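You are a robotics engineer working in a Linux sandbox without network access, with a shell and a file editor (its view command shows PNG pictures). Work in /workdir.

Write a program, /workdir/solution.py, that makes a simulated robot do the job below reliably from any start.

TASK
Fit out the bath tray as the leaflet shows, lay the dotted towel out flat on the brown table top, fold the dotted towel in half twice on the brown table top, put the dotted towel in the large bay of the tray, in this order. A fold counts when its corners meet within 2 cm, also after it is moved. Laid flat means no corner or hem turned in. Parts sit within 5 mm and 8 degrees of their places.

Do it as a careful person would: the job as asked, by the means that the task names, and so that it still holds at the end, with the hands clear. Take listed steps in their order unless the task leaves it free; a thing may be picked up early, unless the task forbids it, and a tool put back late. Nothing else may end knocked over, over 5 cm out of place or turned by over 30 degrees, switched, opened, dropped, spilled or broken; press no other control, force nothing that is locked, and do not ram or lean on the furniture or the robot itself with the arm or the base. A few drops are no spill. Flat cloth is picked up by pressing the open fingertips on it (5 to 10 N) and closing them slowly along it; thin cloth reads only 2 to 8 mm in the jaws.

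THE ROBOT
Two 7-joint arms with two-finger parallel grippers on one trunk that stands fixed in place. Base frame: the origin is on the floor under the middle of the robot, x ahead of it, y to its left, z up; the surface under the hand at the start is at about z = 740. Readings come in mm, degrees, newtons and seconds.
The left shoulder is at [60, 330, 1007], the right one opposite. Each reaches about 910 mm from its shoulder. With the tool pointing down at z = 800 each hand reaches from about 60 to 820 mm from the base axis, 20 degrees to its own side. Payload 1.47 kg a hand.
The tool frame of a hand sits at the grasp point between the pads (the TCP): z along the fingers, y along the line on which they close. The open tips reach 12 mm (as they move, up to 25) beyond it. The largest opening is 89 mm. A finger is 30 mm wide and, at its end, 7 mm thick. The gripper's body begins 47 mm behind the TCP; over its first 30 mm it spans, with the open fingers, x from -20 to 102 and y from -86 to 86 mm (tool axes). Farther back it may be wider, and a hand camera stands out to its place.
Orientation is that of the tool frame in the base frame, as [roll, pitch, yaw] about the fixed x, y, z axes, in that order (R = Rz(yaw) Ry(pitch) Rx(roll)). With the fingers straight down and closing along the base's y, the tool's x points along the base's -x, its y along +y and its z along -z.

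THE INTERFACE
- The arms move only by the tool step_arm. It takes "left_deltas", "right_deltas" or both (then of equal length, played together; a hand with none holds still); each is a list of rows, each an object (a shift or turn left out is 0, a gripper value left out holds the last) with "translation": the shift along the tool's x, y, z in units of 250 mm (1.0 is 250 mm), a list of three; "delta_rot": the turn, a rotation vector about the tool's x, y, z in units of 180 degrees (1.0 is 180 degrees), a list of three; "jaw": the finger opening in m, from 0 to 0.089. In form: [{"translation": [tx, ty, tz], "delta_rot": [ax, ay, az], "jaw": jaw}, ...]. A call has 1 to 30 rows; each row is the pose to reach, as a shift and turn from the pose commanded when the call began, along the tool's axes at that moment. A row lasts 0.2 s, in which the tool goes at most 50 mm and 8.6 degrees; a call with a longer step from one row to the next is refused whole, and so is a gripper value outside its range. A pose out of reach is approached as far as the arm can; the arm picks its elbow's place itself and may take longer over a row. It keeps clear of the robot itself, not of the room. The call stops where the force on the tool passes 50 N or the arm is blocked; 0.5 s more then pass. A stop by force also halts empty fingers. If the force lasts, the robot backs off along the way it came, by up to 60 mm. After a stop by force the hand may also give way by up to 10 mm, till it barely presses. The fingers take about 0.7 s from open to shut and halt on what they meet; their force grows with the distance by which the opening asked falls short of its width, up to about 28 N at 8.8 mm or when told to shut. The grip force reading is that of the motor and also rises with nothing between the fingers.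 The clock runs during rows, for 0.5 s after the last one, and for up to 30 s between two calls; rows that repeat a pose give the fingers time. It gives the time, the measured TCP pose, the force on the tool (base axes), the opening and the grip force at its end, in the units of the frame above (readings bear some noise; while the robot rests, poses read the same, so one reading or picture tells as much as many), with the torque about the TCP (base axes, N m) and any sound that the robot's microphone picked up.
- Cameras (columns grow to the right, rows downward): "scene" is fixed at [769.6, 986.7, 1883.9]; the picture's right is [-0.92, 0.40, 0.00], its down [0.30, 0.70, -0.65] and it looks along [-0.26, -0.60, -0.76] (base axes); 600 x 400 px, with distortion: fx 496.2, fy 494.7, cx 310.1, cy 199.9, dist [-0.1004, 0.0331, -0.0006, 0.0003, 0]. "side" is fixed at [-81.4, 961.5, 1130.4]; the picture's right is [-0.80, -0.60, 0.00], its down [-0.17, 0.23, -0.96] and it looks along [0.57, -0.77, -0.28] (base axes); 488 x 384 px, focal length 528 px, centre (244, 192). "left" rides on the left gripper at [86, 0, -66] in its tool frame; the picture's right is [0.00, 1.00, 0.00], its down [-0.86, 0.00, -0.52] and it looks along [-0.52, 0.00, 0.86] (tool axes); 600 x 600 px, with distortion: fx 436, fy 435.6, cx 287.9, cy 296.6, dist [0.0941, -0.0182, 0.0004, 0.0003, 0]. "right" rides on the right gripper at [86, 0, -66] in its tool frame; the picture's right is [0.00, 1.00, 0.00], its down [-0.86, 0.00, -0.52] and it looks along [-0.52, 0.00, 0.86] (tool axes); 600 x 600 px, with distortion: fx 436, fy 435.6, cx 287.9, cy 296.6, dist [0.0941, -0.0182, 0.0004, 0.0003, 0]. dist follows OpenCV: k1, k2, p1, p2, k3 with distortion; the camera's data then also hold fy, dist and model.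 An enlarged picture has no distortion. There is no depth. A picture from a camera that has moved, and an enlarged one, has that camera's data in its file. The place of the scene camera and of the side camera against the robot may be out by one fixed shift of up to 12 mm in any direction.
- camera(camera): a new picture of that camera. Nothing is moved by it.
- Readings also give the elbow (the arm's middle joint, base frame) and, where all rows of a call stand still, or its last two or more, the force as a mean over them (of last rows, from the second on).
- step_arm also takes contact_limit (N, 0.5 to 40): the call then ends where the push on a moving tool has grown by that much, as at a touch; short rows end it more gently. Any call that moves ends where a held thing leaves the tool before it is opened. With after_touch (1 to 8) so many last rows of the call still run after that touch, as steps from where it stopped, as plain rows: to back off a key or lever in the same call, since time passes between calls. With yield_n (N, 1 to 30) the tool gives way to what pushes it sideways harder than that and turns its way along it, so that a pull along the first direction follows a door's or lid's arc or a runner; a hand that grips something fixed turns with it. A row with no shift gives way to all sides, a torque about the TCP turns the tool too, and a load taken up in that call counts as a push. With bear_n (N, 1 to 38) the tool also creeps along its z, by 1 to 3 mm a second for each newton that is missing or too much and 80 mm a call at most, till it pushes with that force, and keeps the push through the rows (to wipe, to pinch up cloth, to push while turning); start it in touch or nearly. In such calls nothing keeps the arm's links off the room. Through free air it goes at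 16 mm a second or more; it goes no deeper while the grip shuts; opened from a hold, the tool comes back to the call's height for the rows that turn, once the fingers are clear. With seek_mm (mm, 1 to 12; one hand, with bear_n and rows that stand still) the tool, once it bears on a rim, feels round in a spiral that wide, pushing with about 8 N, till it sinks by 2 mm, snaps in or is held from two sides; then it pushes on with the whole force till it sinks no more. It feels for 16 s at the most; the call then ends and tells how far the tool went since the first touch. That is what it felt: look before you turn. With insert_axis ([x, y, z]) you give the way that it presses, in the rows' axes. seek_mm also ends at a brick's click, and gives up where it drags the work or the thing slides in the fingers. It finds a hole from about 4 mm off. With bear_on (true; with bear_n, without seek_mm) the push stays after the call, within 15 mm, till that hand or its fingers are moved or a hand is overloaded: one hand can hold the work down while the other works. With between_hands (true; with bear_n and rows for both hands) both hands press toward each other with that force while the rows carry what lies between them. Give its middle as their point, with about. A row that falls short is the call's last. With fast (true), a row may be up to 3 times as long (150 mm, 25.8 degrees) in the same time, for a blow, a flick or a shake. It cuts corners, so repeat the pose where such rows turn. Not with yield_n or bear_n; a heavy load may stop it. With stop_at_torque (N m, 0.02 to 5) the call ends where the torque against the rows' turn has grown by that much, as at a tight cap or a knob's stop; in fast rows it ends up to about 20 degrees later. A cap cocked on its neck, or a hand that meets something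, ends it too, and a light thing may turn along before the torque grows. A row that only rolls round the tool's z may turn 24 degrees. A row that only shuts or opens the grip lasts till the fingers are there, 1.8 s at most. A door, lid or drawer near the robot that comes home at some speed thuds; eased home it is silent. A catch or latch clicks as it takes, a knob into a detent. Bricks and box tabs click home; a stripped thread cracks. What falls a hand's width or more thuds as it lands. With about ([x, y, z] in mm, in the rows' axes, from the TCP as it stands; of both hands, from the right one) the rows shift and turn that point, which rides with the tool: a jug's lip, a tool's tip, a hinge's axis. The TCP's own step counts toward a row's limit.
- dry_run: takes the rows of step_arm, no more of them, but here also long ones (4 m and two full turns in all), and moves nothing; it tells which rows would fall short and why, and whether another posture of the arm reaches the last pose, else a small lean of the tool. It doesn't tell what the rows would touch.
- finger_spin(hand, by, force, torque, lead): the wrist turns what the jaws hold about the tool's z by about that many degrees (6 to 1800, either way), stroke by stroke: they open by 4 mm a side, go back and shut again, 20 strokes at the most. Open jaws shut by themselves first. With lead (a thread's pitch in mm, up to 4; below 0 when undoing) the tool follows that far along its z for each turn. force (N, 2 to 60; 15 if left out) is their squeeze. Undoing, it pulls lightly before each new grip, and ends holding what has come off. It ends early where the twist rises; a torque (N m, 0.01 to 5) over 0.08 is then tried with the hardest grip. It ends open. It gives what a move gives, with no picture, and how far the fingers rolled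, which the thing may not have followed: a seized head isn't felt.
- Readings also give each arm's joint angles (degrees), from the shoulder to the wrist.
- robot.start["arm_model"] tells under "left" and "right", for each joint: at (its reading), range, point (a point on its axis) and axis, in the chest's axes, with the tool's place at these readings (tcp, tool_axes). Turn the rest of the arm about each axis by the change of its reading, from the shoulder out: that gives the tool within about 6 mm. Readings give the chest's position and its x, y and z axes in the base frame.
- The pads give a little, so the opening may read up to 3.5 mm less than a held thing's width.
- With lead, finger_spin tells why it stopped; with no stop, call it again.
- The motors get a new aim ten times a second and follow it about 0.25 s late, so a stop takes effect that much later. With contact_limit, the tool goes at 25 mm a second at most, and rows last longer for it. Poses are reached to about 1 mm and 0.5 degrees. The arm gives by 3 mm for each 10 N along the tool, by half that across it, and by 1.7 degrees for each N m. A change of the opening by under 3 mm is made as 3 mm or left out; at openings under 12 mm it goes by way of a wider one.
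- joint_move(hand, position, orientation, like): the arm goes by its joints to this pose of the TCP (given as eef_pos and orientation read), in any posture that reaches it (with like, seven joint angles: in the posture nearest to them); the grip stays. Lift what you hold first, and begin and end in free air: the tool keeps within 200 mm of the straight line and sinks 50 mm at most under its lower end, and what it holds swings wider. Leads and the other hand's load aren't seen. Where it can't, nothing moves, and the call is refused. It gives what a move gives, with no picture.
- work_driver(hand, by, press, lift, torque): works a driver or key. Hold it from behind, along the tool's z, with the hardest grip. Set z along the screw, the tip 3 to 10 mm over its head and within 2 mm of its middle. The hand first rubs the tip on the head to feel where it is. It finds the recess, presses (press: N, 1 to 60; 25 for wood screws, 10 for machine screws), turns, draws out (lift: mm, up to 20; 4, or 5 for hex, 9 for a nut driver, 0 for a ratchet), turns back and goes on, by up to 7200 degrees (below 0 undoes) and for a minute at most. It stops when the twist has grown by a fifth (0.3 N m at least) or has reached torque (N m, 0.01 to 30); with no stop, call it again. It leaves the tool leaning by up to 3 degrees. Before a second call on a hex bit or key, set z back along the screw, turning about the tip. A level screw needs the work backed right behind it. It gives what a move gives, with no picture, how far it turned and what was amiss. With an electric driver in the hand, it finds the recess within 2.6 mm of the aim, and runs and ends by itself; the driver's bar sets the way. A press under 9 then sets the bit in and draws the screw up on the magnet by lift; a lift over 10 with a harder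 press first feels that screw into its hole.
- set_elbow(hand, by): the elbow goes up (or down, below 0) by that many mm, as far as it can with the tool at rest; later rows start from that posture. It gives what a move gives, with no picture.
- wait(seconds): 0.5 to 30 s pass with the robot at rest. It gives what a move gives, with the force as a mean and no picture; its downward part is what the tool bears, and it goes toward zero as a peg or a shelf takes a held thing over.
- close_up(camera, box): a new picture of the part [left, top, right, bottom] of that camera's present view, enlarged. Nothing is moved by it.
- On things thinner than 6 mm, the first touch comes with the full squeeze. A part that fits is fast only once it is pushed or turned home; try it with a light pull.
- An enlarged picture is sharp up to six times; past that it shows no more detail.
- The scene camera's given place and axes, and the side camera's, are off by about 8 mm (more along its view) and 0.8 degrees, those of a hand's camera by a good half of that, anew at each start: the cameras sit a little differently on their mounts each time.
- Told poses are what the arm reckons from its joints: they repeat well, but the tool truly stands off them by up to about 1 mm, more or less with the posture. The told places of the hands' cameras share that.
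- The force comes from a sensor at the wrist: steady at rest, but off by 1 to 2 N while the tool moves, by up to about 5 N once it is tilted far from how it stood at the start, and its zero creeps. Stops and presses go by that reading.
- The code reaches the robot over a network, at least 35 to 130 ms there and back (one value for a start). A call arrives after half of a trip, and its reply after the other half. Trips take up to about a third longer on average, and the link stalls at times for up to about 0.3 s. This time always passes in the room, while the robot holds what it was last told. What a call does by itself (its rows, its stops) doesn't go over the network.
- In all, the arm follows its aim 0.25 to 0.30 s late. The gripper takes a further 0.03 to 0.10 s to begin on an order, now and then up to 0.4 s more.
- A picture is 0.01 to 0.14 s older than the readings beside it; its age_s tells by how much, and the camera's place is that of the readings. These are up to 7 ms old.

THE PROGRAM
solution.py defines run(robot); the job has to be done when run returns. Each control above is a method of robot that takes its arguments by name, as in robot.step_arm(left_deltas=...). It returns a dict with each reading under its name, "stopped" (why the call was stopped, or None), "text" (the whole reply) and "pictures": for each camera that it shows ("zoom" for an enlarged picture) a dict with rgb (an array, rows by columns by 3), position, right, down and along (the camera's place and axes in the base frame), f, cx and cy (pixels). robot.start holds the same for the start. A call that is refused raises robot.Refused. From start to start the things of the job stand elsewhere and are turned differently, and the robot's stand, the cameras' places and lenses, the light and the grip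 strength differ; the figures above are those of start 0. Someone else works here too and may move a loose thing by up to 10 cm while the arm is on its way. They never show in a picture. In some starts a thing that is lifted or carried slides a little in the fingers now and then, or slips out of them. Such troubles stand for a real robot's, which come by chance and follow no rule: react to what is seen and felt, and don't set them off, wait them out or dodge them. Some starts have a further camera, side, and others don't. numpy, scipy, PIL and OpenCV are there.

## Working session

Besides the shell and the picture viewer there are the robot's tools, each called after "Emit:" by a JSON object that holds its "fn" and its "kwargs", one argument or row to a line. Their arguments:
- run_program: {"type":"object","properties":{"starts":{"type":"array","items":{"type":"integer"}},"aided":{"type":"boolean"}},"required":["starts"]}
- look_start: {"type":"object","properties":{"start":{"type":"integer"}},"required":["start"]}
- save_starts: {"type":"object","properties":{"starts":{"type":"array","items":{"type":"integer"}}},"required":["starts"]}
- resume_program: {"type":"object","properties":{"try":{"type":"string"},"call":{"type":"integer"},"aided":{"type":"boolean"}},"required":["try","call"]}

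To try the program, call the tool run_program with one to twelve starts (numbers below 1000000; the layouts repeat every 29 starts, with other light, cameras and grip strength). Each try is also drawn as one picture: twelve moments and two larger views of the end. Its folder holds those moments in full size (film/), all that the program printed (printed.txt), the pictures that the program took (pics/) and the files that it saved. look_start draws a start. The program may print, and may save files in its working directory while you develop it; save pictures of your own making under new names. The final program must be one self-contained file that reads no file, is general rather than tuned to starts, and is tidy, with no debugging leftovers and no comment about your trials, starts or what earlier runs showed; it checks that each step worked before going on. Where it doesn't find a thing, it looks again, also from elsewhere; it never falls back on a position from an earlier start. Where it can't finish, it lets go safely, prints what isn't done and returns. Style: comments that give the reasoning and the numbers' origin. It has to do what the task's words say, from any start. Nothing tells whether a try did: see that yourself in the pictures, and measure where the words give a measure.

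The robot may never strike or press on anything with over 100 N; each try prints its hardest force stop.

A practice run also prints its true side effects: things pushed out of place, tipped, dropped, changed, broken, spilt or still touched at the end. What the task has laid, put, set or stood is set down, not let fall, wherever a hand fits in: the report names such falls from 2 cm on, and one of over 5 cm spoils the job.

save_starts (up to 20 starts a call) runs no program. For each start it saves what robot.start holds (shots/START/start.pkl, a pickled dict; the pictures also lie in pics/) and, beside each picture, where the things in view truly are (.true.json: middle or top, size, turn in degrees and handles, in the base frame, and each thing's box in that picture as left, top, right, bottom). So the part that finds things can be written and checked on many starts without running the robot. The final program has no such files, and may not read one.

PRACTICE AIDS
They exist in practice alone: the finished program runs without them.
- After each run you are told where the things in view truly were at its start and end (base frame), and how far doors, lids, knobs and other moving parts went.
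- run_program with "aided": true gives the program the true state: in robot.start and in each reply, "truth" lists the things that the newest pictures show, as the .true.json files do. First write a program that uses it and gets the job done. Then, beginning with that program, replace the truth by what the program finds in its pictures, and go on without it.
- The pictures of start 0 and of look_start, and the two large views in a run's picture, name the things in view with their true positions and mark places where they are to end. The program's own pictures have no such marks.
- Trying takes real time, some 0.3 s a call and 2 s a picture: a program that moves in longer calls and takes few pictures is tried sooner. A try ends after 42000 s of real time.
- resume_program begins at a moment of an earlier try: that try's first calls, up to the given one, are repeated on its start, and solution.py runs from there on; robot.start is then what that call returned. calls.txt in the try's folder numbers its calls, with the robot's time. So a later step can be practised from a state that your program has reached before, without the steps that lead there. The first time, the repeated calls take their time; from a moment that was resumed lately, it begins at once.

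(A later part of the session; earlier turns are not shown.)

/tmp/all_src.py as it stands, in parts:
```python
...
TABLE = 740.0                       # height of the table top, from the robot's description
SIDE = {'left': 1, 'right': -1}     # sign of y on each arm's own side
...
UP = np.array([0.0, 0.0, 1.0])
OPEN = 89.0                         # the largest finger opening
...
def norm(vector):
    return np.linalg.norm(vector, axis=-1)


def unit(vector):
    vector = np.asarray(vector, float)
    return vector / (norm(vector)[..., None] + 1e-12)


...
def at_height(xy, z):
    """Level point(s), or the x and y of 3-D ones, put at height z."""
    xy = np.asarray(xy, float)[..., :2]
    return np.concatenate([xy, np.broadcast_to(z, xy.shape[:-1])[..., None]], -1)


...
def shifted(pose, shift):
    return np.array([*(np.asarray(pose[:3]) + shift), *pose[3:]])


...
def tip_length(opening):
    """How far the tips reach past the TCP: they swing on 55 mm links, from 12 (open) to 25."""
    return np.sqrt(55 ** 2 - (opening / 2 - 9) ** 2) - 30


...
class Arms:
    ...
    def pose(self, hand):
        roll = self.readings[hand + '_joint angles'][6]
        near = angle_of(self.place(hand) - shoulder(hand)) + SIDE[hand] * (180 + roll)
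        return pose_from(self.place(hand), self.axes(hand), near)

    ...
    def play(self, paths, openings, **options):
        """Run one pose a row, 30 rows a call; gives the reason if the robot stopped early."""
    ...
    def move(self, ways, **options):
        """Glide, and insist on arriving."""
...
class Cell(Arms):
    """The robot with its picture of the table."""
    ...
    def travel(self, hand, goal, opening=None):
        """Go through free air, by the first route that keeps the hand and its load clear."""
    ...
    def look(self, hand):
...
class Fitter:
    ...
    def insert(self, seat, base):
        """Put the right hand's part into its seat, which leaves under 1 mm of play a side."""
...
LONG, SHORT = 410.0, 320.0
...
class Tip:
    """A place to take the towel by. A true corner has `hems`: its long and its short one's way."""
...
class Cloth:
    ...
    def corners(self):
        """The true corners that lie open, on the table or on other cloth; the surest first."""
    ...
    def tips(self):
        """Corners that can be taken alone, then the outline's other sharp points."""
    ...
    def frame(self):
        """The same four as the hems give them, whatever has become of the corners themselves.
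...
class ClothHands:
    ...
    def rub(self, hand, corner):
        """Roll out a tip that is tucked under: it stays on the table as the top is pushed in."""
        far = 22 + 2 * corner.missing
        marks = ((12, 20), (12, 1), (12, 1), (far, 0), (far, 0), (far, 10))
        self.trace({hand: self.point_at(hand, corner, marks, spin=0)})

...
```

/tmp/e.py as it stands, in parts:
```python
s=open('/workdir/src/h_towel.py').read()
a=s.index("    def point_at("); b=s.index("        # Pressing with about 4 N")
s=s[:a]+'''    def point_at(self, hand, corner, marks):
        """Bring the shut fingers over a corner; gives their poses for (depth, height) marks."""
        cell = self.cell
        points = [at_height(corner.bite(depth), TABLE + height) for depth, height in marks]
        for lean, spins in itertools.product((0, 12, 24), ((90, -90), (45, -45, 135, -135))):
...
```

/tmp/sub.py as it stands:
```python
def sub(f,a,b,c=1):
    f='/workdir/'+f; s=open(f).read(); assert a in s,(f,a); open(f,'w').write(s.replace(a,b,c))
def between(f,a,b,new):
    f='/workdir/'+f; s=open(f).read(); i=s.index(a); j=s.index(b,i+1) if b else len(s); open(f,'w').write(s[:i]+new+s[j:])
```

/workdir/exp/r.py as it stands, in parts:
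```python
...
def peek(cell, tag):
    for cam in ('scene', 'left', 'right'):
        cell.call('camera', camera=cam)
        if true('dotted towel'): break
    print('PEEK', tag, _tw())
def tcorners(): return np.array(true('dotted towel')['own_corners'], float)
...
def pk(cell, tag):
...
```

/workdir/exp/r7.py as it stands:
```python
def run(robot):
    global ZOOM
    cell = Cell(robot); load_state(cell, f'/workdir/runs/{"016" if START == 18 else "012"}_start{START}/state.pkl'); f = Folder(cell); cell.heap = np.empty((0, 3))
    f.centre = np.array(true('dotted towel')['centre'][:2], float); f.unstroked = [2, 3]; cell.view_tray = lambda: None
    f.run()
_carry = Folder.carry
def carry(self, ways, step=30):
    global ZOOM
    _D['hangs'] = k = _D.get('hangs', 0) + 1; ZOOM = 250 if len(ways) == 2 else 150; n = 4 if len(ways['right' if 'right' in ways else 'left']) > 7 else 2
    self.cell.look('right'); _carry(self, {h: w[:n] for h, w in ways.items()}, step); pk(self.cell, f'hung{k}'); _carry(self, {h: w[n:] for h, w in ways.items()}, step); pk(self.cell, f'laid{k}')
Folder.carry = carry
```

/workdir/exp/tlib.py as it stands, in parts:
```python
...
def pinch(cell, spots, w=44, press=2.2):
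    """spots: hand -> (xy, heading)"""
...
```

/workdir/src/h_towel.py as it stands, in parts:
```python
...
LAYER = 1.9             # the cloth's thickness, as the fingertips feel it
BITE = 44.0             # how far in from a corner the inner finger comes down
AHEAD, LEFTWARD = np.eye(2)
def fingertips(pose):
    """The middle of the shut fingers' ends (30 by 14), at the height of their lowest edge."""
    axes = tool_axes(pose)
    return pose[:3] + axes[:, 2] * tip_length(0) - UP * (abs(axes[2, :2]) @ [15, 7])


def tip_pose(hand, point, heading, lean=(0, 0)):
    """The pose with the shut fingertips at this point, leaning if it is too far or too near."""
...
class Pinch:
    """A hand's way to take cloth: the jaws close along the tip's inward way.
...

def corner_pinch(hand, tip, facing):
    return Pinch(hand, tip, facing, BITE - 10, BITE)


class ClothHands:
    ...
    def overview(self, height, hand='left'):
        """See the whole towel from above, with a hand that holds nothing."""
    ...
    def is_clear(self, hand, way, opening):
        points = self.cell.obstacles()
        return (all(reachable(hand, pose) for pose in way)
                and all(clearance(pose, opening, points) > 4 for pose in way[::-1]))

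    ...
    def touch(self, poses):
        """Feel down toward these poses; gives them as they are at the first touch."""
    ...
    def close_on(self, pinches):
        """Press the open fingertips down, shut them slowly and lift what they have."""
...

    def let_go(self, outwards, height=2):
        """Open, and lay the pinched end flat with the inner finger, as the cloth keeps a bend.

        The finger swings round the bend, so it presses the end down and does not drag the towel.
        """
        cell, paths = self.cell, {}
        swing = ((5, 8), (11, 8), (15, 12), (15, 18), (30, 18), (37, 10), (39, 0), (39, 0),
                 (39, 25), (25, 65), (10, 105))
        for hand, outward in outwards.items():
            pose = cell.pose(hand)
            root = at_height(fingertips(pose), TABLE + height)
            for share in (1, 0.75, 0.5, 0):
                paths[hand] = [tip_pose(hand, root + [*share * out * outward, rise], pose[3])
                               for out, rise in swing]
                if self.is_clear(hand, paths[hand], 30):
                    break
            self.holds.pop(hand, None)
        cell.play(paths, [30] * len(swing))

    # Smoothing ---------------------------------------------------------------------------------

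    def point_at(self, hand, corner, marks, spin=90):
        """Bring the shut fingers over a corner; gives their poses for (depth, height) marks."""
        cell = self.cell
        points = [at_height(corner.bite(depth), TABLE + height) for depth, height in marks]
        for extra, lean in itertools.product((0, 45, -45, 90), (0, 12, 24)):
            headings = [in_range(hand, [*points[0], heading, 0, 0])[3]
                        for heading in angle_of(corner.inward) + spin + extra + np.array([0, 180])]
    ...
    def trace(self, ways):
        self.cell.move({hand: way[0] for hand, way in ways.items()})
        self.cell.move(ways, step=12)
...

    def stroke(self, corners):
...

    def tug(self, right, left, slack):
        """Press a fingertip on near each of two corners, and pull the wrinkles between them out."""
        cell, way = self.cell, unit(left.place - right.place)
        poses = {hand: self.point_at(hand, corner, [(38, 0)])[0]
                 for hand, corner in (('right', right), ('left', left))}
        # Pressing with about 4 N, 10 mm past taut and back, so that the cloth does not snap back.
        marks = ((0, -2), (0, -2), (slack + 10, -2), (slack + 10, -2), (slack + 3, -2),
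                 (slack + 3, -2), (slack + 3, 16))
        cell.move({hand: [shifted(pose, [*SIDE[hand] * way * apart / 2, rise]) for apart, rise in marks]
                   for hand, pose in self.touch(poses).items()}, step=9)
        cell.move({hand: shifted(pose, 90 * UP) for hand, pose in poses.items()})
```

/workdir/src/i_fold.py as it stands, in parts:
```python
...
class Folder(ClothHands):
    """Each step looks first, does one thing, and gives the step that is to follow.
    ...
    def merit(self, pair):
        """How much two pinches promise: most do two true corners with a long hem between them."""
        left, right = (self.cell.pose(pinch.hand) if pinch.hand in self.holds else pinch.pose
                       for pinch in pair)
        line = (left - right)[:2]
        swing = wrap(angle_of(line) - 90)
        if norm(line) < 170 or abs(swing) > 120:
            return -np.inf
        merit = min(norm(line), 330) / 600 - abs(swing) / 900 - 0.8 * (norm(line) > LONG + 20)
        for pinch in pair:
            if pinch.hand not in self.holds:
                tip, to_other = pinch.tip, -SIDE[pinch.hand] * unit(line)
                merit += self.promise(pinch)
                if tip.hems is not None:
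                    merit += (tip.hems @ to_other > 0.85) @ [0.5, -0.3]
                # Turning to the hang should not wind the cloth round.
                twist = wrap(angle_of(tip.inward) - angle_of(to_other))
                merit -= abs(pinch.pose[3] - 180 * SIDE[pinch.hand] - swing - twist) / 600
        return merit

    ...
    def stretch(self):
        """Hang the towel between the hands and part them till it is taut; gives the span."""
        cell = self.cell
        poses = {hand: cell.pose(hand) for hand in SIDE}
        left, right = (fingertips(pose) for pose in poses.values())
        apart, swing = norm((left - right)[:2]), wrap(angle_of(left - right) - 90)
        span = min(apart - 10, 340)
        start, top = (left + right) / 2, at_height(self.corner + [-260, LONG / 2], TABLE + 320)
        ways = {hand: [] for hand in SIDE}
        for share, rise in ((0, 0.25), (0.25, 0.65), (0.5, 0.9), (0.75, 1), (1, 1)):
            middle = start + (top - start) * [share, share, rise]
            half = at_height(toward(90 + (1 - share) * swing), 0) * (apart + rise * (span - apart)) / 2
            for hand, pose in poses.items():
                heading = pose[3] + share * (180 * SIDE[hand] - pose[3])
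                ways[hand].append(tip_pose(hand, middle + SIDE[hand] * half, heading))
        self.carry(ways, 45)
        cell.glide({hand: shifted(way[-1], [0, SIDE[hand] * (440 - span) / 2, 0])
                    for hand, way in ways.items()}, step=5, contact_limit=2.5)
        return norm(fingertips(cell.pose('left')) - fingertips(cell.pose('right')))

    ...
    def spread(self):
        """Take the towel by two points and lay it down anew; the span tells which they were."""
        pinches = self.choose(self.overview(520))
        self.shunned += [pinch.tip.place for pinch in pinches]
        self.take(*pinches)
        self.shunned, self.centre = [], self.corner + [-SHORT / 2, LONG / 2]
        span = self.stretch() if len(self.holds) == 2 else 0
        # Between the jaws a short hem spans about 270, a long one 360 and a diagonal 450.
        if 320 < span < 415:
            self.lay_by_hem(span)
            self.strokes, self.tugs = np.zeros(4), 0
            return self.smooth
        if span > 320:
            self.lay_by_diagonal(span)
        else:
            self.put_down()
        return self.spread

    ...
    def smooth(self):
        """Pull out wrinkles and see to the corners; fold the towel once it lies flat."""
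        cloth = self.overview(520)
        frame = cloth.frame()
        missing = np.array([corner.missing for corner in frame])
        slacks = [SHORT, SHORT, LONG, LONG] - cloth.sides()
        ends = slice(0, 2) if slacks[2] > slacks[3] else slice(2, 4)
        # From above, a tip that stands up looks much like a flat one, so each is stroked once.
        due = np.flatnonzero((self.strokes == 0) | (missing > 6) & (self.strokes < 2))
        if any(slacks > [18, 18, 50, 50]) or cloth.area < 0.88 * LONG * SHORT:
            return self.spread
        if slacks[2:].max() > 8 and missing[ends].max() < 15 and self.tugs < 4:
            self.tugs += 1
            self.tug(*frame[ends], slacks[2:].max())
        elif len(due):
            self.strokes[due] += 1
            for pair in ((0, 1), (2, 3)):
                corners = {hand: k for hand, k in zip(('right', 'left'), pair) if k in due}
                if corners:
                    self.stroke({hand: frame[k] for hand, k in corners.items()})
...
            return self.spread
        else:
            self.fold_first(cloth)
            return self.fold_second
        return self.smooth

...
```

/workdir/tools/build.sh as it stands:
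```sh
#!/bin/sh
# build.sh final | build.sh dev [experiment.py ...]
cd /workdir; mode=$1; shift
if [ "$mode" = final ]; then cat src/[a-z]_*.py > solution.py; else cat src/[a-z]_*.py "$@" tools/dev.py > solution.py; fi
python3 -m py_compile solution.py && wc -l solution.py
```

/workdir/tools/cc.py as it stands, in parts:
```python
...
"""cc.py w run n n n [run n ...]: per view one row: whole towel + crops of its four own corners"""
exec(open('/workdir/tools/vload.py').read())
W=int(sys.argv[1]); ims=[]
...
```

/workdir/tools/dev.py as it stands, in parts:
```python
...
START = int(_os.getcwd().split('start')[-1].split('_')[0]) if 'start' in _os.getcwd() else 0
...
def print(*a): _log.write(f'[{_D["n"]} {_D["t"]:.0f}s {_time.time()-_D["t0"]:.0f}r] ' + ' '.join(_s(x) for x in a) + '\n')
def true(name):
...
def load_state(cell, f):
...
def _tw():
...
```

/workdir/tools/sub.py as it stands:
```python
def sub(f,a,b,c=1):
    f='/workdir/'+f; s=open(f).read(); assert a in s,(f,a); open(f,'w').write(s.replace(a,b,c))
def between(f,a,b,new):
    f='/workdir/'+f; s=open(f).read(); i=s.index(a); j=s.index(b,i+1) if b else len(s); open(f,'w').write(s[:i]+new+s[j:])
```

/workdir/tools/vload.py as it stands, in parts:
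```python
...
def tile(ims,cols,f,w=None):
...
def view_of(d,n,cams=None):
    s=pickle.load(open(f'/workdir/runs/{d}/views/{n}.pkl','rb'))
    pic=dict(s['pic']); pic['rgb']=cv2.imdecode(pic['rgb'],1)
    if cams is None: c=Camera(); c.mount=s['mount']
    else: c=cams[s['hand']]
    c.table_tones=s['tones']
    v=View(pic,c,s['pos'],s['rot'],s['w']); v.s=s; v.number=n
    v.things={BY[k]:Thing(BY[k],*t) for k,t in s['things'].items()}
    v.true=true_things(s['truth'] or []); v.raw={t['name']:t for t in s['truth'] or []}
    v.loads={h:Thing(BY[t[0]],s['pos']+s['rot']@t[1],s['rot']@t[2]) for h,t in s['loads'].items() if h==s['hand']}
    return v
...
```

View /tmp/v/a.png

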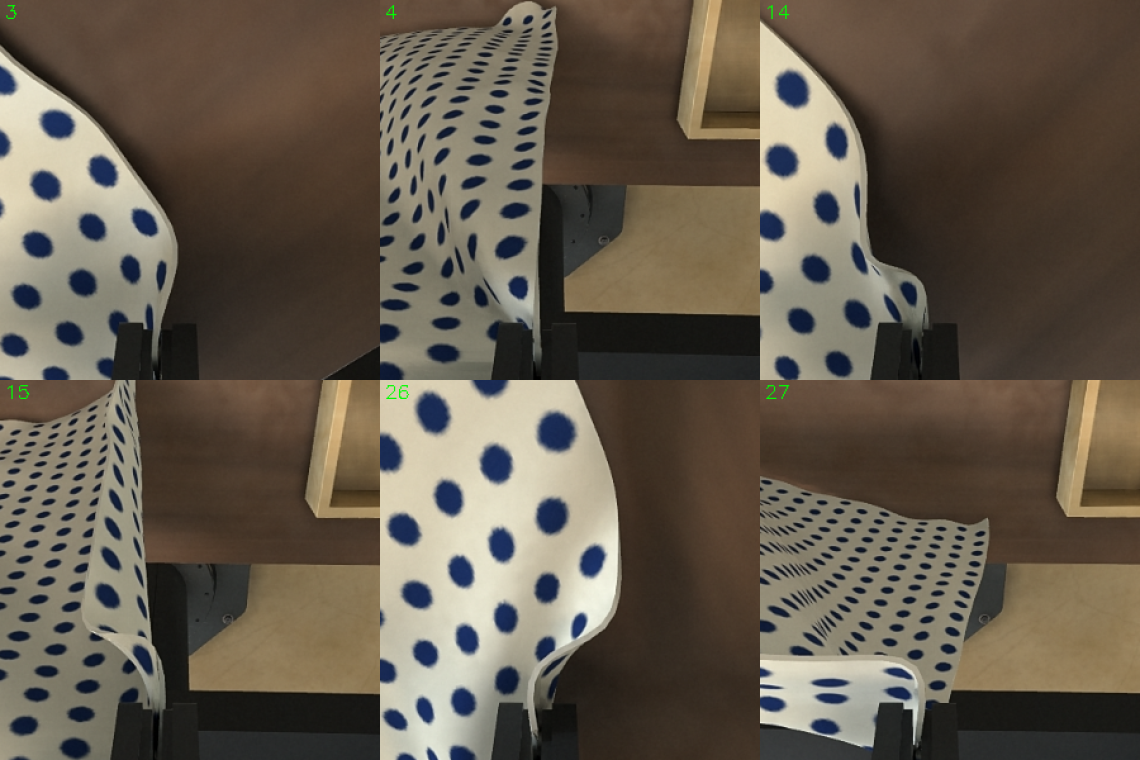

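```bash
cd /workdir; python3 - <<'E'
import sys; sys.path.insert(0,'tools')
from sub import *
sub('src/h_towel.py',"BITE = 36.0 ","BITE = 44.0 ")
sub('src/h_towel.py',"Pinch(hand, tip, facing, BITE + 10, BITE)","Pinch(hand, tip, facing, BITE - 10, BITE)")
between('src/h_towel.py',"    def stroke(","    def tug(",'''    def stroke(self, corners):
        """Lay these hands' corners over outward, from just clear of flat cloth, and pat them."""
        marks = ((62, 20), (62, 5), (30, 5.5), (18, 7), (10, 4), (10, 0), (10, 0), (10, 10))
        self.trace({hand: self.point_at(hand, corner, marks) for hand, corner in corners.items()})

''')
sub('src/i_fold.py','''                # What a stroke has not brought out is tucked under.
                for hand in [hand for hand, k in corners.items() if self.strokes[k] % 2 == 0]:
                    self.rub(hand, frame[corners.pop(hand)])
''','')
sub('src/i_fold.py',"(self.strokes < 4)","(self.strokes < 2)")
sub('src/i_fold.py','''        elif cloth.area < 0.965 * LONG * SHORT or missing.max() > 12:
''','''        elif cloth.area < 0.965 * LONG * SHORT or missing.max() > 6:
            # What strokes don't bring out is tucked under; taken by its near corners, it turns over.
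            self.shunned = [corner.place for corner in frame[2:]] * 4
''')
E
cat > exp/r8.py <<'E'
def release(f, hand, outward, by, lift=True):
    cell = f.cell; p = cell.pose(hand); P = f.touch({hand: tip_pose(hand, at_height(fingertips(p), TABLE), p[3])})[hand]
    ops = np.r_[0, np.linspace(0, by, 5), by, by]
    cell.play({hand: [shifted(P, [*outward * o / 2, tip_length(o) - tip_length(0) - 3 + .4 * (k % 2)]) for k, o in enumerate(ops)]}, ops)
    cell.move({hand: shifted(cell.pose(hand), 60 * UP)}); cell.look(hand); print('PEEK released', _tw())
def run(robot):
    cell = Cell(robot); load_state(cell, f'/workdir/runs/016_start{START}/state.pkl'); f = Folder(cell); cell.heap = np.empty((0, 3))
    f.centre = np.array(true('dotted towel')['centre'][:2], float); cell.view_tray = lambda: None
    f.aim = lambda pinch, leeway: (cell.travel(pinch.hand, pinch.hover, OPEN), pinch)[1]
    def nip(hand, k, opening, bite, facing):
        peek(cell, 'before'); C = tcorners()[:, :2]; tip = Tip(C[k], unit(C[[k - 1, (k + 1) % 4]] - C[k]).sum(0))
        p = Pinch(hand, tip, facing, opening, bite); cell.travel(hand, p.hover, OPEN); f.close_on([p]); cell.look(hand); print('PEEK held', fingertips(cell.pose(hand)), _tw()); return p
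    for opening, bite in ((34, 44), (50, 60)):
        p = nip('right', 0, opening, bite, 1)
        if f.holds: release(f, 'right', -p.inward, opening); f.holds = {}
    # flip with the old sweep on the near corners, which brings c1 to the near right, curled up
    global corner_pinch
    new = corner_pinch; corner_pinch = lambda hand, tip, facing: Pinch(hand, tip, facing, 46, 36) if hand == 'right' else Pinch(hand, tip, facing, 46, 56)
    f.spread(); F = f.overview(520).frame(); f.stroke({'right': F[0]}); f.stroke({'left': F[3]}); f.overview(520)
    for opening, bite in ((34, 44), (50, 60)):
        p = nip('right', 1, opening, bite - 3, 1)
        if f.holds: release(f, 'right', -p.inward, opening); f.holds = {}
    f.overview(520)
E
sh tools/build.sh dev exp/r.py exp/r8.py
```

```text
2211 solution.py
```

Emit:
{"fn": "resume_program", "kwargs": {
  "try": "012_start18",
  "call": 109,
  "aided": true
}}

```text
start 18: the program crashed; ended at 215 s after 0 calls; force stops 0; side effects: none; picture: runs/024_start18/film.png
truly, at the start (base frame, mm): bottle stand middle [439.0, 316.0, 765.0], turned -89.0 degrees; small shampoo bottle middle [423.0, 465.0, 785.0], turned 150.0 degrees; small conditioner bottle middle [429.0, 242.0, 785.0], turned 57.0 degrees; small body wash bottle middle [496.0, 414.0, 785.0], turned 30.0 degrees; blue soap dish middle [663.0, 318.0, 765.0], turned 67.0 degrees; yuzu soap middle [728.0, 462.0, 753.0], turned -159.0 degrees; dotted towel middle [564.0, 29.0, 760.0], its own corners [[571.0, 30.0, 741.0], [669.0, -25.0, 746.0], [464.0, 15.0, 760.0], [398.0, 48.0, 741.0]], 23% lying open; brown table top top [690.0, 0.0, 740.0], turned -90.0 degrees; large bay of the tray top [525.0, -330.0, 746.0], turned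 -90.0 degrees; cypress bath tray middle [525.0, -300.0, 761.0], turned -90.0 degrees
truly, at the end (base frame, mm): bottle stand middle [626.0, 592.0, 765.0], turned -60.0 degrees; small shampoo bottle middle [423.0, 465.0, 785.0], turned 150.0 degrees; small conditioner bottle middle [405.0, 593.0, 785.0], turned 114.0 degrees; small body wash bottle middle [485.0, 593.0, 785.0], turned 51.0 degrees; blue soap dish middle [535.0, 452.0, 765.0], turned 83.0 degrees; yuzu soap middle [725.0, 472.0, 753.0], turned -158.0 degrees; dotted towel middle [519.0, 129.0, 742.0], its own corners [[361.0, -79.0, 741.0], [678.0, -59.0, 741.0], [682.0, 322.0, 751.0], [382.0, 309.0, 750.0]], 94% lying open; brown table top top [690.0, 0.0, 740.0], turned -90.0 degrees; large bay of the tray top [525.0, -330.0, 746.0], turned -90.0 degrees; cypress bath tray middle [525.0, -300.0, 761.0], turned -90.0 degrees
Traceback (most recent call last):
  File "solution.py", line 2204, in <module>
    for _n in ('take', 'let_go', 'recover', 'spread', 'smooth', 'stroke', 'rub', 'tug', 'draw_out', 'fold_first', 'fold_second', 'stow', 'inspect'): _wrap(Folder, _n)
                                                                                                                                                     ~~~~~^^^^^^^^^^^^
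  File "solution.py", line 2154, in _wrap
    f = getattr(owner, name)
AttributeError: type object 'Folder' has no attribute 'rub'. Did you mean: 'run'?
```

```bash
cd /workdir; sed -i "s/'stroke', 'rub'/'stroke'/" tools/dev.py; cat >> tools/build.sh <<'E'
mkdir -p /tmp/imp && cd /tmp/imp && python3 -c "import runpy; runpy.run_path('/workdir/solution.py')"
E
sh tools/build.sh dev exp/r.py exp/r8.py
```

```text
2211 solution.py
```

Emit:
{"fn": "resume_program", "kwargs": {
  "try": "012_start18",
  "call": 109,
  "aided": true
}}

```text
start 18: the program ran to its end; ended at 368 s after 80 calls; force stops 0; side effects: none; picture: runs/025_start18/film.png
truly, at the start (base frame, mm): bottle stand middle [439.0, 316.0, 765.0], turned -89.0 degrees; small shampoo bottle middle [423.0, 465.0, 785.0], turned 150.0 degrees; small conditioner bottle middle [429.0, 242.0, 785.0], turned 57.0 degrees; small body wash bottle middle [496.0, 414.0, 785.0], turned 30.0 degrees; blue soap dish middle [663.0, 318.0, 765.0], turned 67.0 degrees; yuzu soap middle [728.0, 462.0, 753.0], turned -159.0 degrees; dotted towel middle [564.0, 29.0, 760.0], its own corners [[571.0, 30.0, 741.0], [669.0, -25.0, 746.0], [464.0, 15.0, 760.0], [398.0, 48.0, 741.0]], 23% lying open; brown table top top [690.0, 0.0, 740.0], turned -90.0 degrees; large bay of the tray top [525.0, -330.0, 746.0], turned -90.0 degrees; cypress bath tray middle [525.0, -300.0, 761.0], turned -90.0 degrees
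truly, at the end (base frame, mm): bottle stand middle [626.0, 592.0, 765.0], turned -60.0 degrees; small shampoo bottle middle [423.0, 465.0, 785.0], turned 150.0 degrees; small conditioner bottle middle [405.0, 593.0, 785.0], turned 114.0 degrees; small body wash bottle middle [485.0, 593.0, 785.0], turned 51.0 degrees; blue soap dish middle [535.0, 452.0, 765.0], turned 83.0 degrees; yuzu soap middle [725.0, 472.0, 753.0], turned -158.0 degrees; dotted towel middle [560.0, 130.0, 741.0], its own corners [[383.0, -60.0, 741.0], [696.0, -85.0, 741.0], [684.0, 300.0, 741.0], [436.0, 331.0, 760.0]], 98% lying open; brown table top top [690.0, 0.0, 740.0], turned -90.0 degrees; large bay of the tray top [525.0, -330.0, 746.0], turned -90.0 degrees; cypress bath tray middle [525.0, -300.0, 761.0], turned -90.0 degrees
```

```bash
cd /workdir; cat > tools/dg.sh <<'E'
#!/bin/sh
grep -E "${2:-PEEK|TOP|PINCHED|Trace|Error|Trying|> (tug|stroke|fold|stow|take)|STRETCH|Trouble|Not done}" /workdir/runs/$1/log.txt | sed 's/tips.*//; s/ s1.00 f1.0//g; s/frame .* sides/sides/; s/ [0-9]*r\]/]/' | cut -c1-190
E
sh tools/dg.sh 025_start18; cat > tools/jaws.py <<'E'
#!/usr/bin/env python3
"""jaws.py cols w run : crops of all low hand views"""
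exec(open('/workdir/tools/vload.py').read())
ims=[]; d=sys.argv[3]
for n in range(len(os.listdir(f'/workdir/runs/{d}/views'))):
    v=view_of(d,n)
    if v.s['pos'][2]<850: im=v.rgb.astype(np.uint8)[70:430,120:480].copy(); cv2.putText(im,f"{n} c{v.s['n']} w{v.s['w']}",(3,14),0,.5,(0,255,0),1); ims.append(im)
tile(ims,int(sys.argv[1]),'/tmp/v/a.png',int(sys.argv[2]))
E
python3 tools/jaws.py 4 290 025_start18
```

```text
[1 0s] PEEK before [[361,-79,741],[678,-59,741],[682,322,751],[382,309,750]] open 0.94 top 758.0 
[7 229s] PINCHED {right:0.0}
[8 229s] PEEK held [391.2,-48.4,762.0] [[367,-75,741],[675,-64,741],[681,324,750],[379,305,743]] open 0.95 top 759.0 
[9 229s] PEEK before [[367,-75,741],[675,-64,741],[681,324,750],[379,305,743]] open 0.95 top 759.0 
[15 240s] PINCHED {right:2.8}
[16 240s] PEEK held [409.0,-32.8,760.1] [[411,-39,745],[675,-64,741],[681,324,750],[378,305,743]] open 0.92 top 771.0 
[21 246s] PEEK released [[364,-77,741],[672,-67,741],[680,324,750],[378,305,743]] open 0.95 top 759.0 
[24 251s] TOP view3 area 0.970 [[364,-77,741],[672,-67,741],[680,324,750],[378,305,743]] open 0.95 top 759.0  sides [319,287,405,393] blunt [4,5,6,1] 
[24 251s] > take left:[<C- 682,321 a-141 s0.97 f1.0>,-1] 46 right:[<pt 679,-64 a153 s0.11 f1.0>,1] 46
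[32 276s] PINCHED {left:2.5,right:2.0}
[34 280s] STRETCHED 328.6 {left:2.5,right:2.0}
[40 299s] TOP view4 area 0.977 [[374,-72,741],[691,-85,742],[669,281,741],[421,321,760]] open 0.96 top 760.0  sides [323,291,408,388] blunt [2,13,5,7] 
[40 299s] > stroke {right:<pt 371,-72 a42>}
[44 310s] > stroke {left:<pt 695,302 a-138>}
[51 324s] TOP view5 area 0.992 [[380,-56,741],[694,-86,742],[683,299,741],[434,335,760]] open 0.97 top 760.0  sides [320,294,409,405] blunt [1,15,5,7] 
[52 324s] PEEK before [[380,-56,741],[694,-86,742],[683,299,741],[434,335,760]] open 0.97 top 760.0 
[58 338s] PINCHED {right:2.5}
[59 338s] PEEK held [664.8,-55.6,760.7] [[380,-57,741],[671,-57,754],[683,299,741],[434,334,760]] open 0.96 top 776.0 
[64 345s] PEEK released [[380,-57,741],[696,-85,741],[683,299,741],[434,334,760]] open 0.98 top 760.0 
[65 345s] PEEK before [[380,-57,741],[696,-85,741],[683,299,741],[434,334,760]] open 0.98 top 760.0 
[71 356s] PINCHED {right:2.5}
[72 356s] PEEK held [654.8,-43.0,760.2] [[383,-59,741],[659,-45,751],[683,299,741],[435,332,760]] open 0.95 top 781.0 
[77 362s] PEEK released [[383,-60,741],[696,-85,741],[684,300,741],[436,331,760]] open 0.98 top 760.0 
[80 368s] TOP view10 area 0.991 [[383,-60,741],[696,-85,741],[684,300,741],[436,331,760]] open 0.98 top 760.0  sides [315,295,410,400] blunt [2,16,5,6] 
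```

View /tmp/v/a.png

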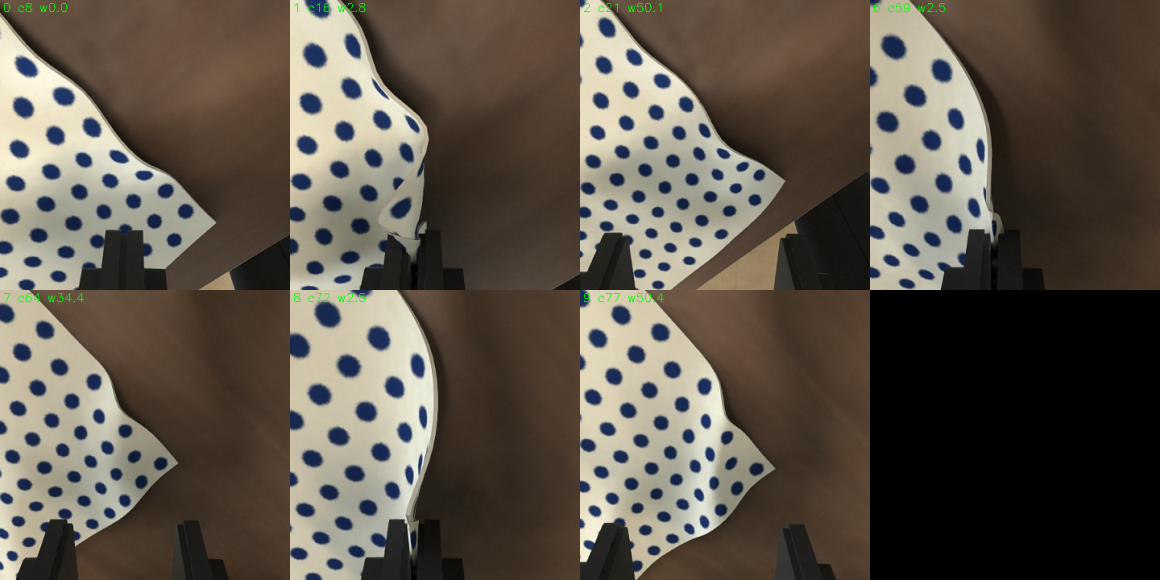

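```bash
cd /workdir; python3 - <<'E'
import sys; sys.path.insert(0,'tools')
from sub import *
sub('src/h_towel.py',"BITE = 44.0 ","BITE = 60.0 ")
sub('src/h_towel.py',"def corner_pinch(hand, tip, facing):\n",'''def corner_pinch(hand, tip, facing):
    """The outer finger comes down on the tip: swept up from outside, that would keep a kink."""
''')
between('src/h_towel.py',"    def let_go(","    # Smoothing",'''    def let_go(self, outwards, crease=0):
        """Open, and lay the pinched end flat with the inner finger, as the cloth keeps a bend.

        The fingertips press as they part, which pulls the pinch's ridge out again. They don't
        if it is to stay as a crease; `crease` is then how high that is to lie.
        """
        cell, paths = self.cell, {}
        opening, lift = (30, 8) if crease else (BITE - 10, -1.5)
        openings = opening * np.r_[0, 0, 0.25, 0.5, 0.75, np.ones(11)]
        # The inner finger stays at first, and then swings round the bend so as not to drag.
        swing = [(0, lift + 0.4 * (row % 2)) for row in range(8)] + [
            (0, 18), (15, 18), (22, 10), (24, 1), (24, 0), (24, 25), (10, 65), (-5, 105)]
        swing += np.outer(openings, (0.5, 0))
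        for hand, outward in outwards.items():
            pose = cell.pose(hand)
            root = at_height(fingertips(pose), TABLE + crease)
            for share in (1, 0.75, 0.5, 0):
                paths[hand] = [tip_pose(hand, root + [*share * out * outward, rise], pose[3])
                               for out, rise in swing]
                if self.is_clear(hand, paths[hand], opening):
                    break
            self.holds.pop(hand, None)
        cell.play(paths, openings)

''')
sub('src/h_towel.py','''        marks = ((62, 20), (62, 5), (30, 5.5), (18, 7), (10, 4), (10, 0), (10, 0), (10, 10))
''','''        start = 45 + 2 * max(corner.missing for corner in corners.values())
        marks = ((start, 20), (start, 5), (30, 5.5), (18, 7), (10, 4), (10, 0), (10, 0), (10, 10))
''')
sub('src/i_fold.py',"min(apart - 10, 340)","min(apart - 10, 295)")
sub('src/i_fold.py',"(440 - span)","(400 - span)")
sub('src/i_fold.py',"min(norm(line), 330) / 600 - abs(swing) / 900 - 0.8 * (norm(line) > LONG + 20)","min(norm(line), 300) / 600 - abs(swing) / 900 - 0.8 * (norm(line) > LONG - 15)")
sub('src/i_fold.py','''                    merit += (tip.hems @ to_other > 0.85) @ [0.5, -0.3]
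''','''                    merit += (tip.hems @ to_other > 0.85) @ [0.5, -0.3]
                    merit -= 0.08 * SIDE[pinch.hand] * np.linalg.det(tip.hems)  # it stays face up
''')
sub('src/i_fold.py',"about 270, a long one 360 and a diagonal 450","about 220, a long one 310 and a diagonal 400")
sub('src/i_fold.py',"320 < span < 415","275 < span < 365")
sub('src/i_fold.py',"if span > 320","if span > 275")
sub('exp/r7.py',"self.cell.look('right'); _carry","[self.cell.look(h) for h in ways]; _carry")
sub('exp/r7.py',"pk(self.cell, f'laid{k}')","[self.cell.look(h) for h in ways]; print('PEEK laid', _tw())")
E
sh tools/build.sh dev exp/r.py exp/r7.py
```

```text
2207 solution.py
```

Emit:
{"fn": "resume_program", "kwargs": {
  "try": "012_start18",
  "call": 109,
  "aided": true
}}

```text
start 18: the program ran to its end; ended at 699 s after 325 calls; force stops 0; side effects: none; picture: runs/026_start18/film.png
truly, at the start (base frame, mm): bottle stand middle [439.0, 316.0, 765.0], turned -89.0 degrees; small shampoo bottle middle [423.0, 465.0, 785.0], turned 150.0 degrees; small conditioner bottle middle [429.0, 242.0, 785.0], turned 57.0 degrees; small body wash bottle middle [496.0, 414.0, 785.0], turned 30.0 degrees; blue soap dish middle [663.0, 318.0, 765.0], turned 67.0 degrees; yuzu soap middle [728.0, 462.0, 753.0], turned -159.0 degrees; dotted towel middle [564.0, 29.0, 760.0], its own corners [[571.0, 30.0, 741.0], [669.0, -25.0, 746.0], [464.0, 15.0, 760.0], [398.0, 48.0, 741.0]], 23% lying open; brown table top top [690.0, 0.0, 740.0], turned -90.0 degrees; large bay of the tray top [525.0, -330.0, 746.0], turned -90.0 degrees; cypress bath tray middle [525.0, -300.0, 761.0], turned -90.0 degrees
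truly, at the end (base frame, mm): bottle stand middle [626.0, 592.0, 765.0], turned -60.0 degrees; small shampoo bottle middle [423.0, 465.0, 785.0], turned 150.0 degrees; small conditioner bottle middle [405.0, 593.0, 785.0], turned 114.0 degrees; small body wash bottle middle [485.0, 593.0, 785.0], turned 51.0 degrees; blue soap dish middle [535.0, 452.0, 765.0], turned 83.0 degrees; yuzu soap middle [725.0, 472.0, 753.0], turned -158.0 degrees; dotted towel middle [628.0, 144.0, 746.0], its own corners [[668.0, -69.0, 741.0], [513.0, 99.0, 741.0], [619.0, 309.0, 745.0], [523.0, 235.0, 759.0]], 46% lying open; brown table top top [690.0, 0.0, 740.0], turned -90.0 degrees; large bay of the tray top [525.0, -330.0, 746.0], turned -90.0 degrees; cypress bath tray middle [525.0, -300.0, 761.0], turned -90.0 degrees
EXC
```

```bash
cd /workdir; sh tools/dg.sh 026_start18
```

```text
[2 217s] TOP view0 area 0.956 [[361,-79,741],[678,-59,741],[682,322,751],[382,309,750]] open 0.94 top 758.0  sides [322,287,411,384] blunt [2,5,7,0] 
[2 217s] > take left:[<C- 684,319 a-143 s0.94 f1.0>,-1] 50 right:[<pt 684,-56 a155 s0.11 f1.0>,1] 50
[12 238s] PINCHED {left:2.5,right:3.6}
[19 240s] PEEK hung1 [[470,-91,741],[602,-25,940],[587,278,949],[473,305,759]] open 0.47 top 974.0 
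[22 243s] PEEK laid [[386,-90,820],[456,-42,1044],[443,262,1056],[370,268,799]] open 0.24 top 1072.0 
[23 245s] STRETCHED 310.1 {left:2.5,right:3.9}
[30 250s] PEEK hung2 [[339,-112,700],[367,-37,962],[353,258,964],[323,285,700]] open 0.13 top 1008.0 
[33 254s] PEEK laid [[385,-103,741],[669,-46,741],[664,263,741],[406,294,760]] open 0.93 top 765.0 
[37 266s] TOP view11 area 0.999 [[391,-107,741],[701,-81,741],[705,302,748],[405,291,760]] open 0.98 top 760.0  sides [318,315,412,393] blunt [1,16,10,0] 
[37 266s] > tug <pt 710,-94 a136> <pt 704,299 a-134> 16.7
[47 292s] TOP view12 area 1.013 [[391,-107,741],[702,-89,741],[707,310,745],[405,290,760]] open 0.99 top 760.0  sides [318,317,412,412] blunt [2,16,10,2] 
[47 292s] > stroke {right:<pt 392,-105 a45>,left:<pt 389,307 a-45>}
[52 309s] > stroke {right:<pt 709,-103 a135>,left:<pt 706,309 a-135>}
[60 329s] TOP view13 area 1.016 [[397,-114,741],[709,-96,741],[715,301,743],[401,294,757]] open 0.99 top 757.0  sides [322,318,409,409] blunt [1,1,11,2] 
[60 329s] > stroke {right:<pt 720,-110 a135>}
[67 345s] TOP view14 area 1.014 [[397,-114,741],[709,-95,741],[715,301,743],[401,294,757]] open 0.99 top 757.0  sides [321,318,410,409] blunt [1,1,12,2] 
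[69 346s] TOP view15 area 1.015 [[397,-114,741],[709,-95,741],[715,301,743],[401,294,757]] open 0.99 top 757.0  sides [321,318,410,409] blunt [1,1,12,3] 
[69 346s] > take left:[<C+ 398,297 a-47 s0.99 f1.0>,-1] 50 right:[<C- 397,-114 a46>,-1] 50
[79 367s] PINCHED {left:2.5,right:2.5}
[86 369s] PEEK hung3 [[439,-55,952],[571,-99,741],[573,306,743],[442,262,941]] open 0.48 top 975.0 
[89 373s] PEEK laid [[453,-33,1058],[407,-65,799],[515,309,821],[453,275,1045]] open 0.18 top 1082.0 
[90 375s] STRETCHED 303.2 {left:2.5,right:2.5}
[97 380s] PEEK hung4 [[352,-48,970],[324,-87,695],[337,316,700],[338,246,955]] open 0.14 top 1006.0 
[100 384s] PEEK laid [[667,-48,745],[392,-86,751],[400,320,741],[650,243,742]] open 0.92 top 768.0 
[104 397s] TOP view26 area 0.989 [[704,-94,752],[394,-86,751],[404,321,741],[683,266,756]] open 0.96 top 756.0  sides [316,299,412,378] blunt [4,2,3,15] 
[106 399s] TOP view27 area 0.988 [[704,-94,752],[394,-86,751],[404,321,741],[683,266,756]] open 0.96 top 756.0  sides [316,299,412,378] blunt [4,2,3,15] 
[106 399s] > take left:[<C+ 402,320 a-48>,-1] 50 right:[<C- 389,-91 a44 s0.96 f1.0>,1] 50
[116 419s] PINCHED {left:2.0,right:2.5}
[123 421s] PEEK hung5 [[575,-93,741],[432,-50,949],[447,283,941],[530,270,757]] open 0.43 top 974.0 
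[126 424s] PEEK laid [[525,25,816],[449,-49,1054],[459,266,1043],[493,273,799]] open 0.2 top 1078.0 
[127 425s] STRETCHED 321.1 {left:2.0,right:2.5}
[134 430s] PEEK hung6 [[340,-99,696],[338,-46,965],[350,273,947],[324,288,708]] open 0.11 top 1008.0 
[137 434s] PEEK laid [[393,-95,741],[655,-38,747],[644,270,744],[414,293,754]] open 0.94 top 769.0 
[141 447s] TOP view38 area 0.991 [[393,-95,741],[669,-47,760],[709,302,762],[415,293,754]] open 0.98 top 762.0  sides [301,312,406,382] blunt [1,14,14,1] 
[143 449s] TOP view39 area 0.990 [[393,-95,741],[669,-47,760],[709,302,762],[415,293,754]] open 0.98 top 762.0  sides [301,312,406,383] blunt [2,14,14,0] 
[143 449s] > take left:[<C- 714,305 a-139 s0.96 f1.0>,-1] 50 right:[<C- 393,-95 a43>,1] 50
[153 468s] PINCHED {left:2.5,right:0.0}
[160 478s] PINCHED {right:2.0}
[167 480s] PEEK hung7 [[428,-31,930],[551,42,764],[618,262,946],[467,237,751]] open 0.37 top 965.0 
[170 483s] PEEK laid [[430,-47,1035],[511,43,796],[456,276,1053],[359,197,836]] open 0.3 top 1070.0 
[171 486s] STRETCHED 399.6 {left:2.5,right:1.7}
[178 488s] PEEK hung8 [[424,-67,911],[423,103,751],[452,355,928],[385,213,741]] open 0.29 top 946.0 
[181 492s] PEEK laid [[652,-70,755],[454,122,751],[675,356,745],[471,214,741]] open 0.51 top 764.0 
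[184 498s] TOP view51 area 0.523 [[651,-71,755],[457,127,750],[691,396,742],[475,214,741]] open 0.54 top 765.0  sides [182,201,339,478] blunt [1,75,28,32] 
[184 498s] > take left:[<pt 471,256 a-30 s0.06 f1.0>,-1] 50
[191 512s] PINCHED {left:2.8}
[198 514s] PEEK hung9 [[594,-70,933],[500,5,750],[479,304,757],[476,205,949]] open 0.29 top 971.0 
[201 517s] PEEK laid [[432,-55,1037],[442,-19,778],[453,328,863],[406,260,1057]] open 0.22 top 1078.0 
[202 518s] STRETCHED 303.8 {right:2.0,left:2.8}
[209 524s] PEEK hung10 [[339,-24,961],[328,-32,700],[290,328,755],[355,220,991]] open 0.15 top 1007.0 
[212 528s] PEEK laid [[655,-20,745],[396,-29,750],[448,311,761],[689,220,746]] open 0.77 top 768.0 
[216 542s] TOP view61 area 0.822 [[667,-77,767],[396,-29,750],[450,311,761],[693,222,744]] open 0.81 top 772.0  sides [308,282,376,342] blunt [6,1,17,11] 
[218 543s] TOP view62 area 0.821 [[667,-77,767],[396,-29,750],[450,311,761],[693,222,744]] open 0.81 top 772.0  sides [307,281,376,343] blunt [6,1,17,10] 
[218 543s] > take left:[<pt 389,-28 a24 s0.10 f1.0>,-1] 50 right:[<C+ 672,-91 a123 s0.71 f1.0>,1] 50
[228 569s] PINCHED {left:2.5,right:1.1}
[235 571s] PEEK hung11 [[601,-41,946],[429,62,960],[440,269,761],[666,143,744]] open 0.5 top 977.0 
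[238 574s] PEEK laid [[444,15,1052],[448,217,1061],[519,283,769],[513,29,775]] open 0.21 top 1082.0 
[239 577s] STRETCHED 248.6 {left:2.5,right:1.1}
[248 585s] PEEK hung12 [[518,184,1030],[569,181,753],[504,169,741],[554,283,743]] open 0.16 top 1052.0 
[250 588s] PEEK laid [[515,-75,741],[565,177,748],[505,171,741],[536,262,742]] open 0.34 top 775.0 
[254 600s] TOP view71 area 0.340 [[522,-72,741],[566,177,748],[505,171,741],[535,261,742]] open 0.34 top 775.0  sides [87,201,420,267] blunt [9,38,45,8] 
[254 600s] > take left:[<pt 646,241 a-152 s0.11 f1.0>,-1] 50 right:[<pt 522,-72 a40 s0.18 f1.0>,1] 50
[264 620s] PINCHED {left:4.5,right:12.9}
[271 622s] PEEK hung13 [[572,-30,930],[531,167,759],[579,199,841],[517,231,774]] open 0.18 top 981.0 
[274 625s] PEEK laid [[484,3,1036],[448,178,864],[484,235,946],[395,207,877]] open 0.14 top 1085.0 
[275 627s] STRETCHED 258.7 {left:3.9,right:12.0}
[284 635s] PEEK hung14 [[541,157,1065],[575,154,760],[511,204,741],[556,171,743]] open 0.1 top 1065.0 
[286 638s] PEEK laid [[525,-85,745],[589,149,741],[511,204,741],[570,177,741]] open 0.32 top 792.0 
[290 649s] TOP view80 area 0.333 [[536,-80,741],[589,149,741],[511,204,741],[570,177,741]] open 0.33 top 792.0  sides [113,164,355,299] blunt [3,34,20,7] 
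[290 649s] > take left:[<pt 434,283 a-31 s0.08 f1.0>,-1] 50 right:[<pt 548,-83 a124 s0.22 f1.0>,1] 50
[300 670s] PINCHED {left:9.5,right:3.6}
[307 672s] PEEK hung15 [[492,-16,940],[499,168,774],[547,230,908],[433,222,789]] open 0.22 top 987.0 
[310 675s] PEEK laid [[447,-8,1042],[480,173,878],[532,227,1011],[419,239,892]] open 0.23 top 1091.0 
[311 678s] STRETCHED 332.2 {left:9.5,right:3.6}
[318 684s] PEEK hung16 [[353,-43,956],[388,68,743],[369,287,883],[340,199,795]] open 0.16 top 996.0 
[321 688s] PEEK laid [[656,-46,741],[502,85,741],[591,294,746],[507,222,759]] open 0.43 top 772.0 
[325 699s] TOP view91 area 0.453 [[668,-69,741],[513,99,741],[619,309,745],[523,235,759]] open 0.46 top 772.0  sides [71,90,380,470] blunt [19,1,35,40] 
[325 699s] Traceback (most recent call last):
    raise Trouble('the towel is not done')
<run_path>.Trouble: the towel is not done
```

```bash
cd /workdir; python3 tools/cc.py 220 026_start18 11 14 26 38 61
```

```text
(no output)
```

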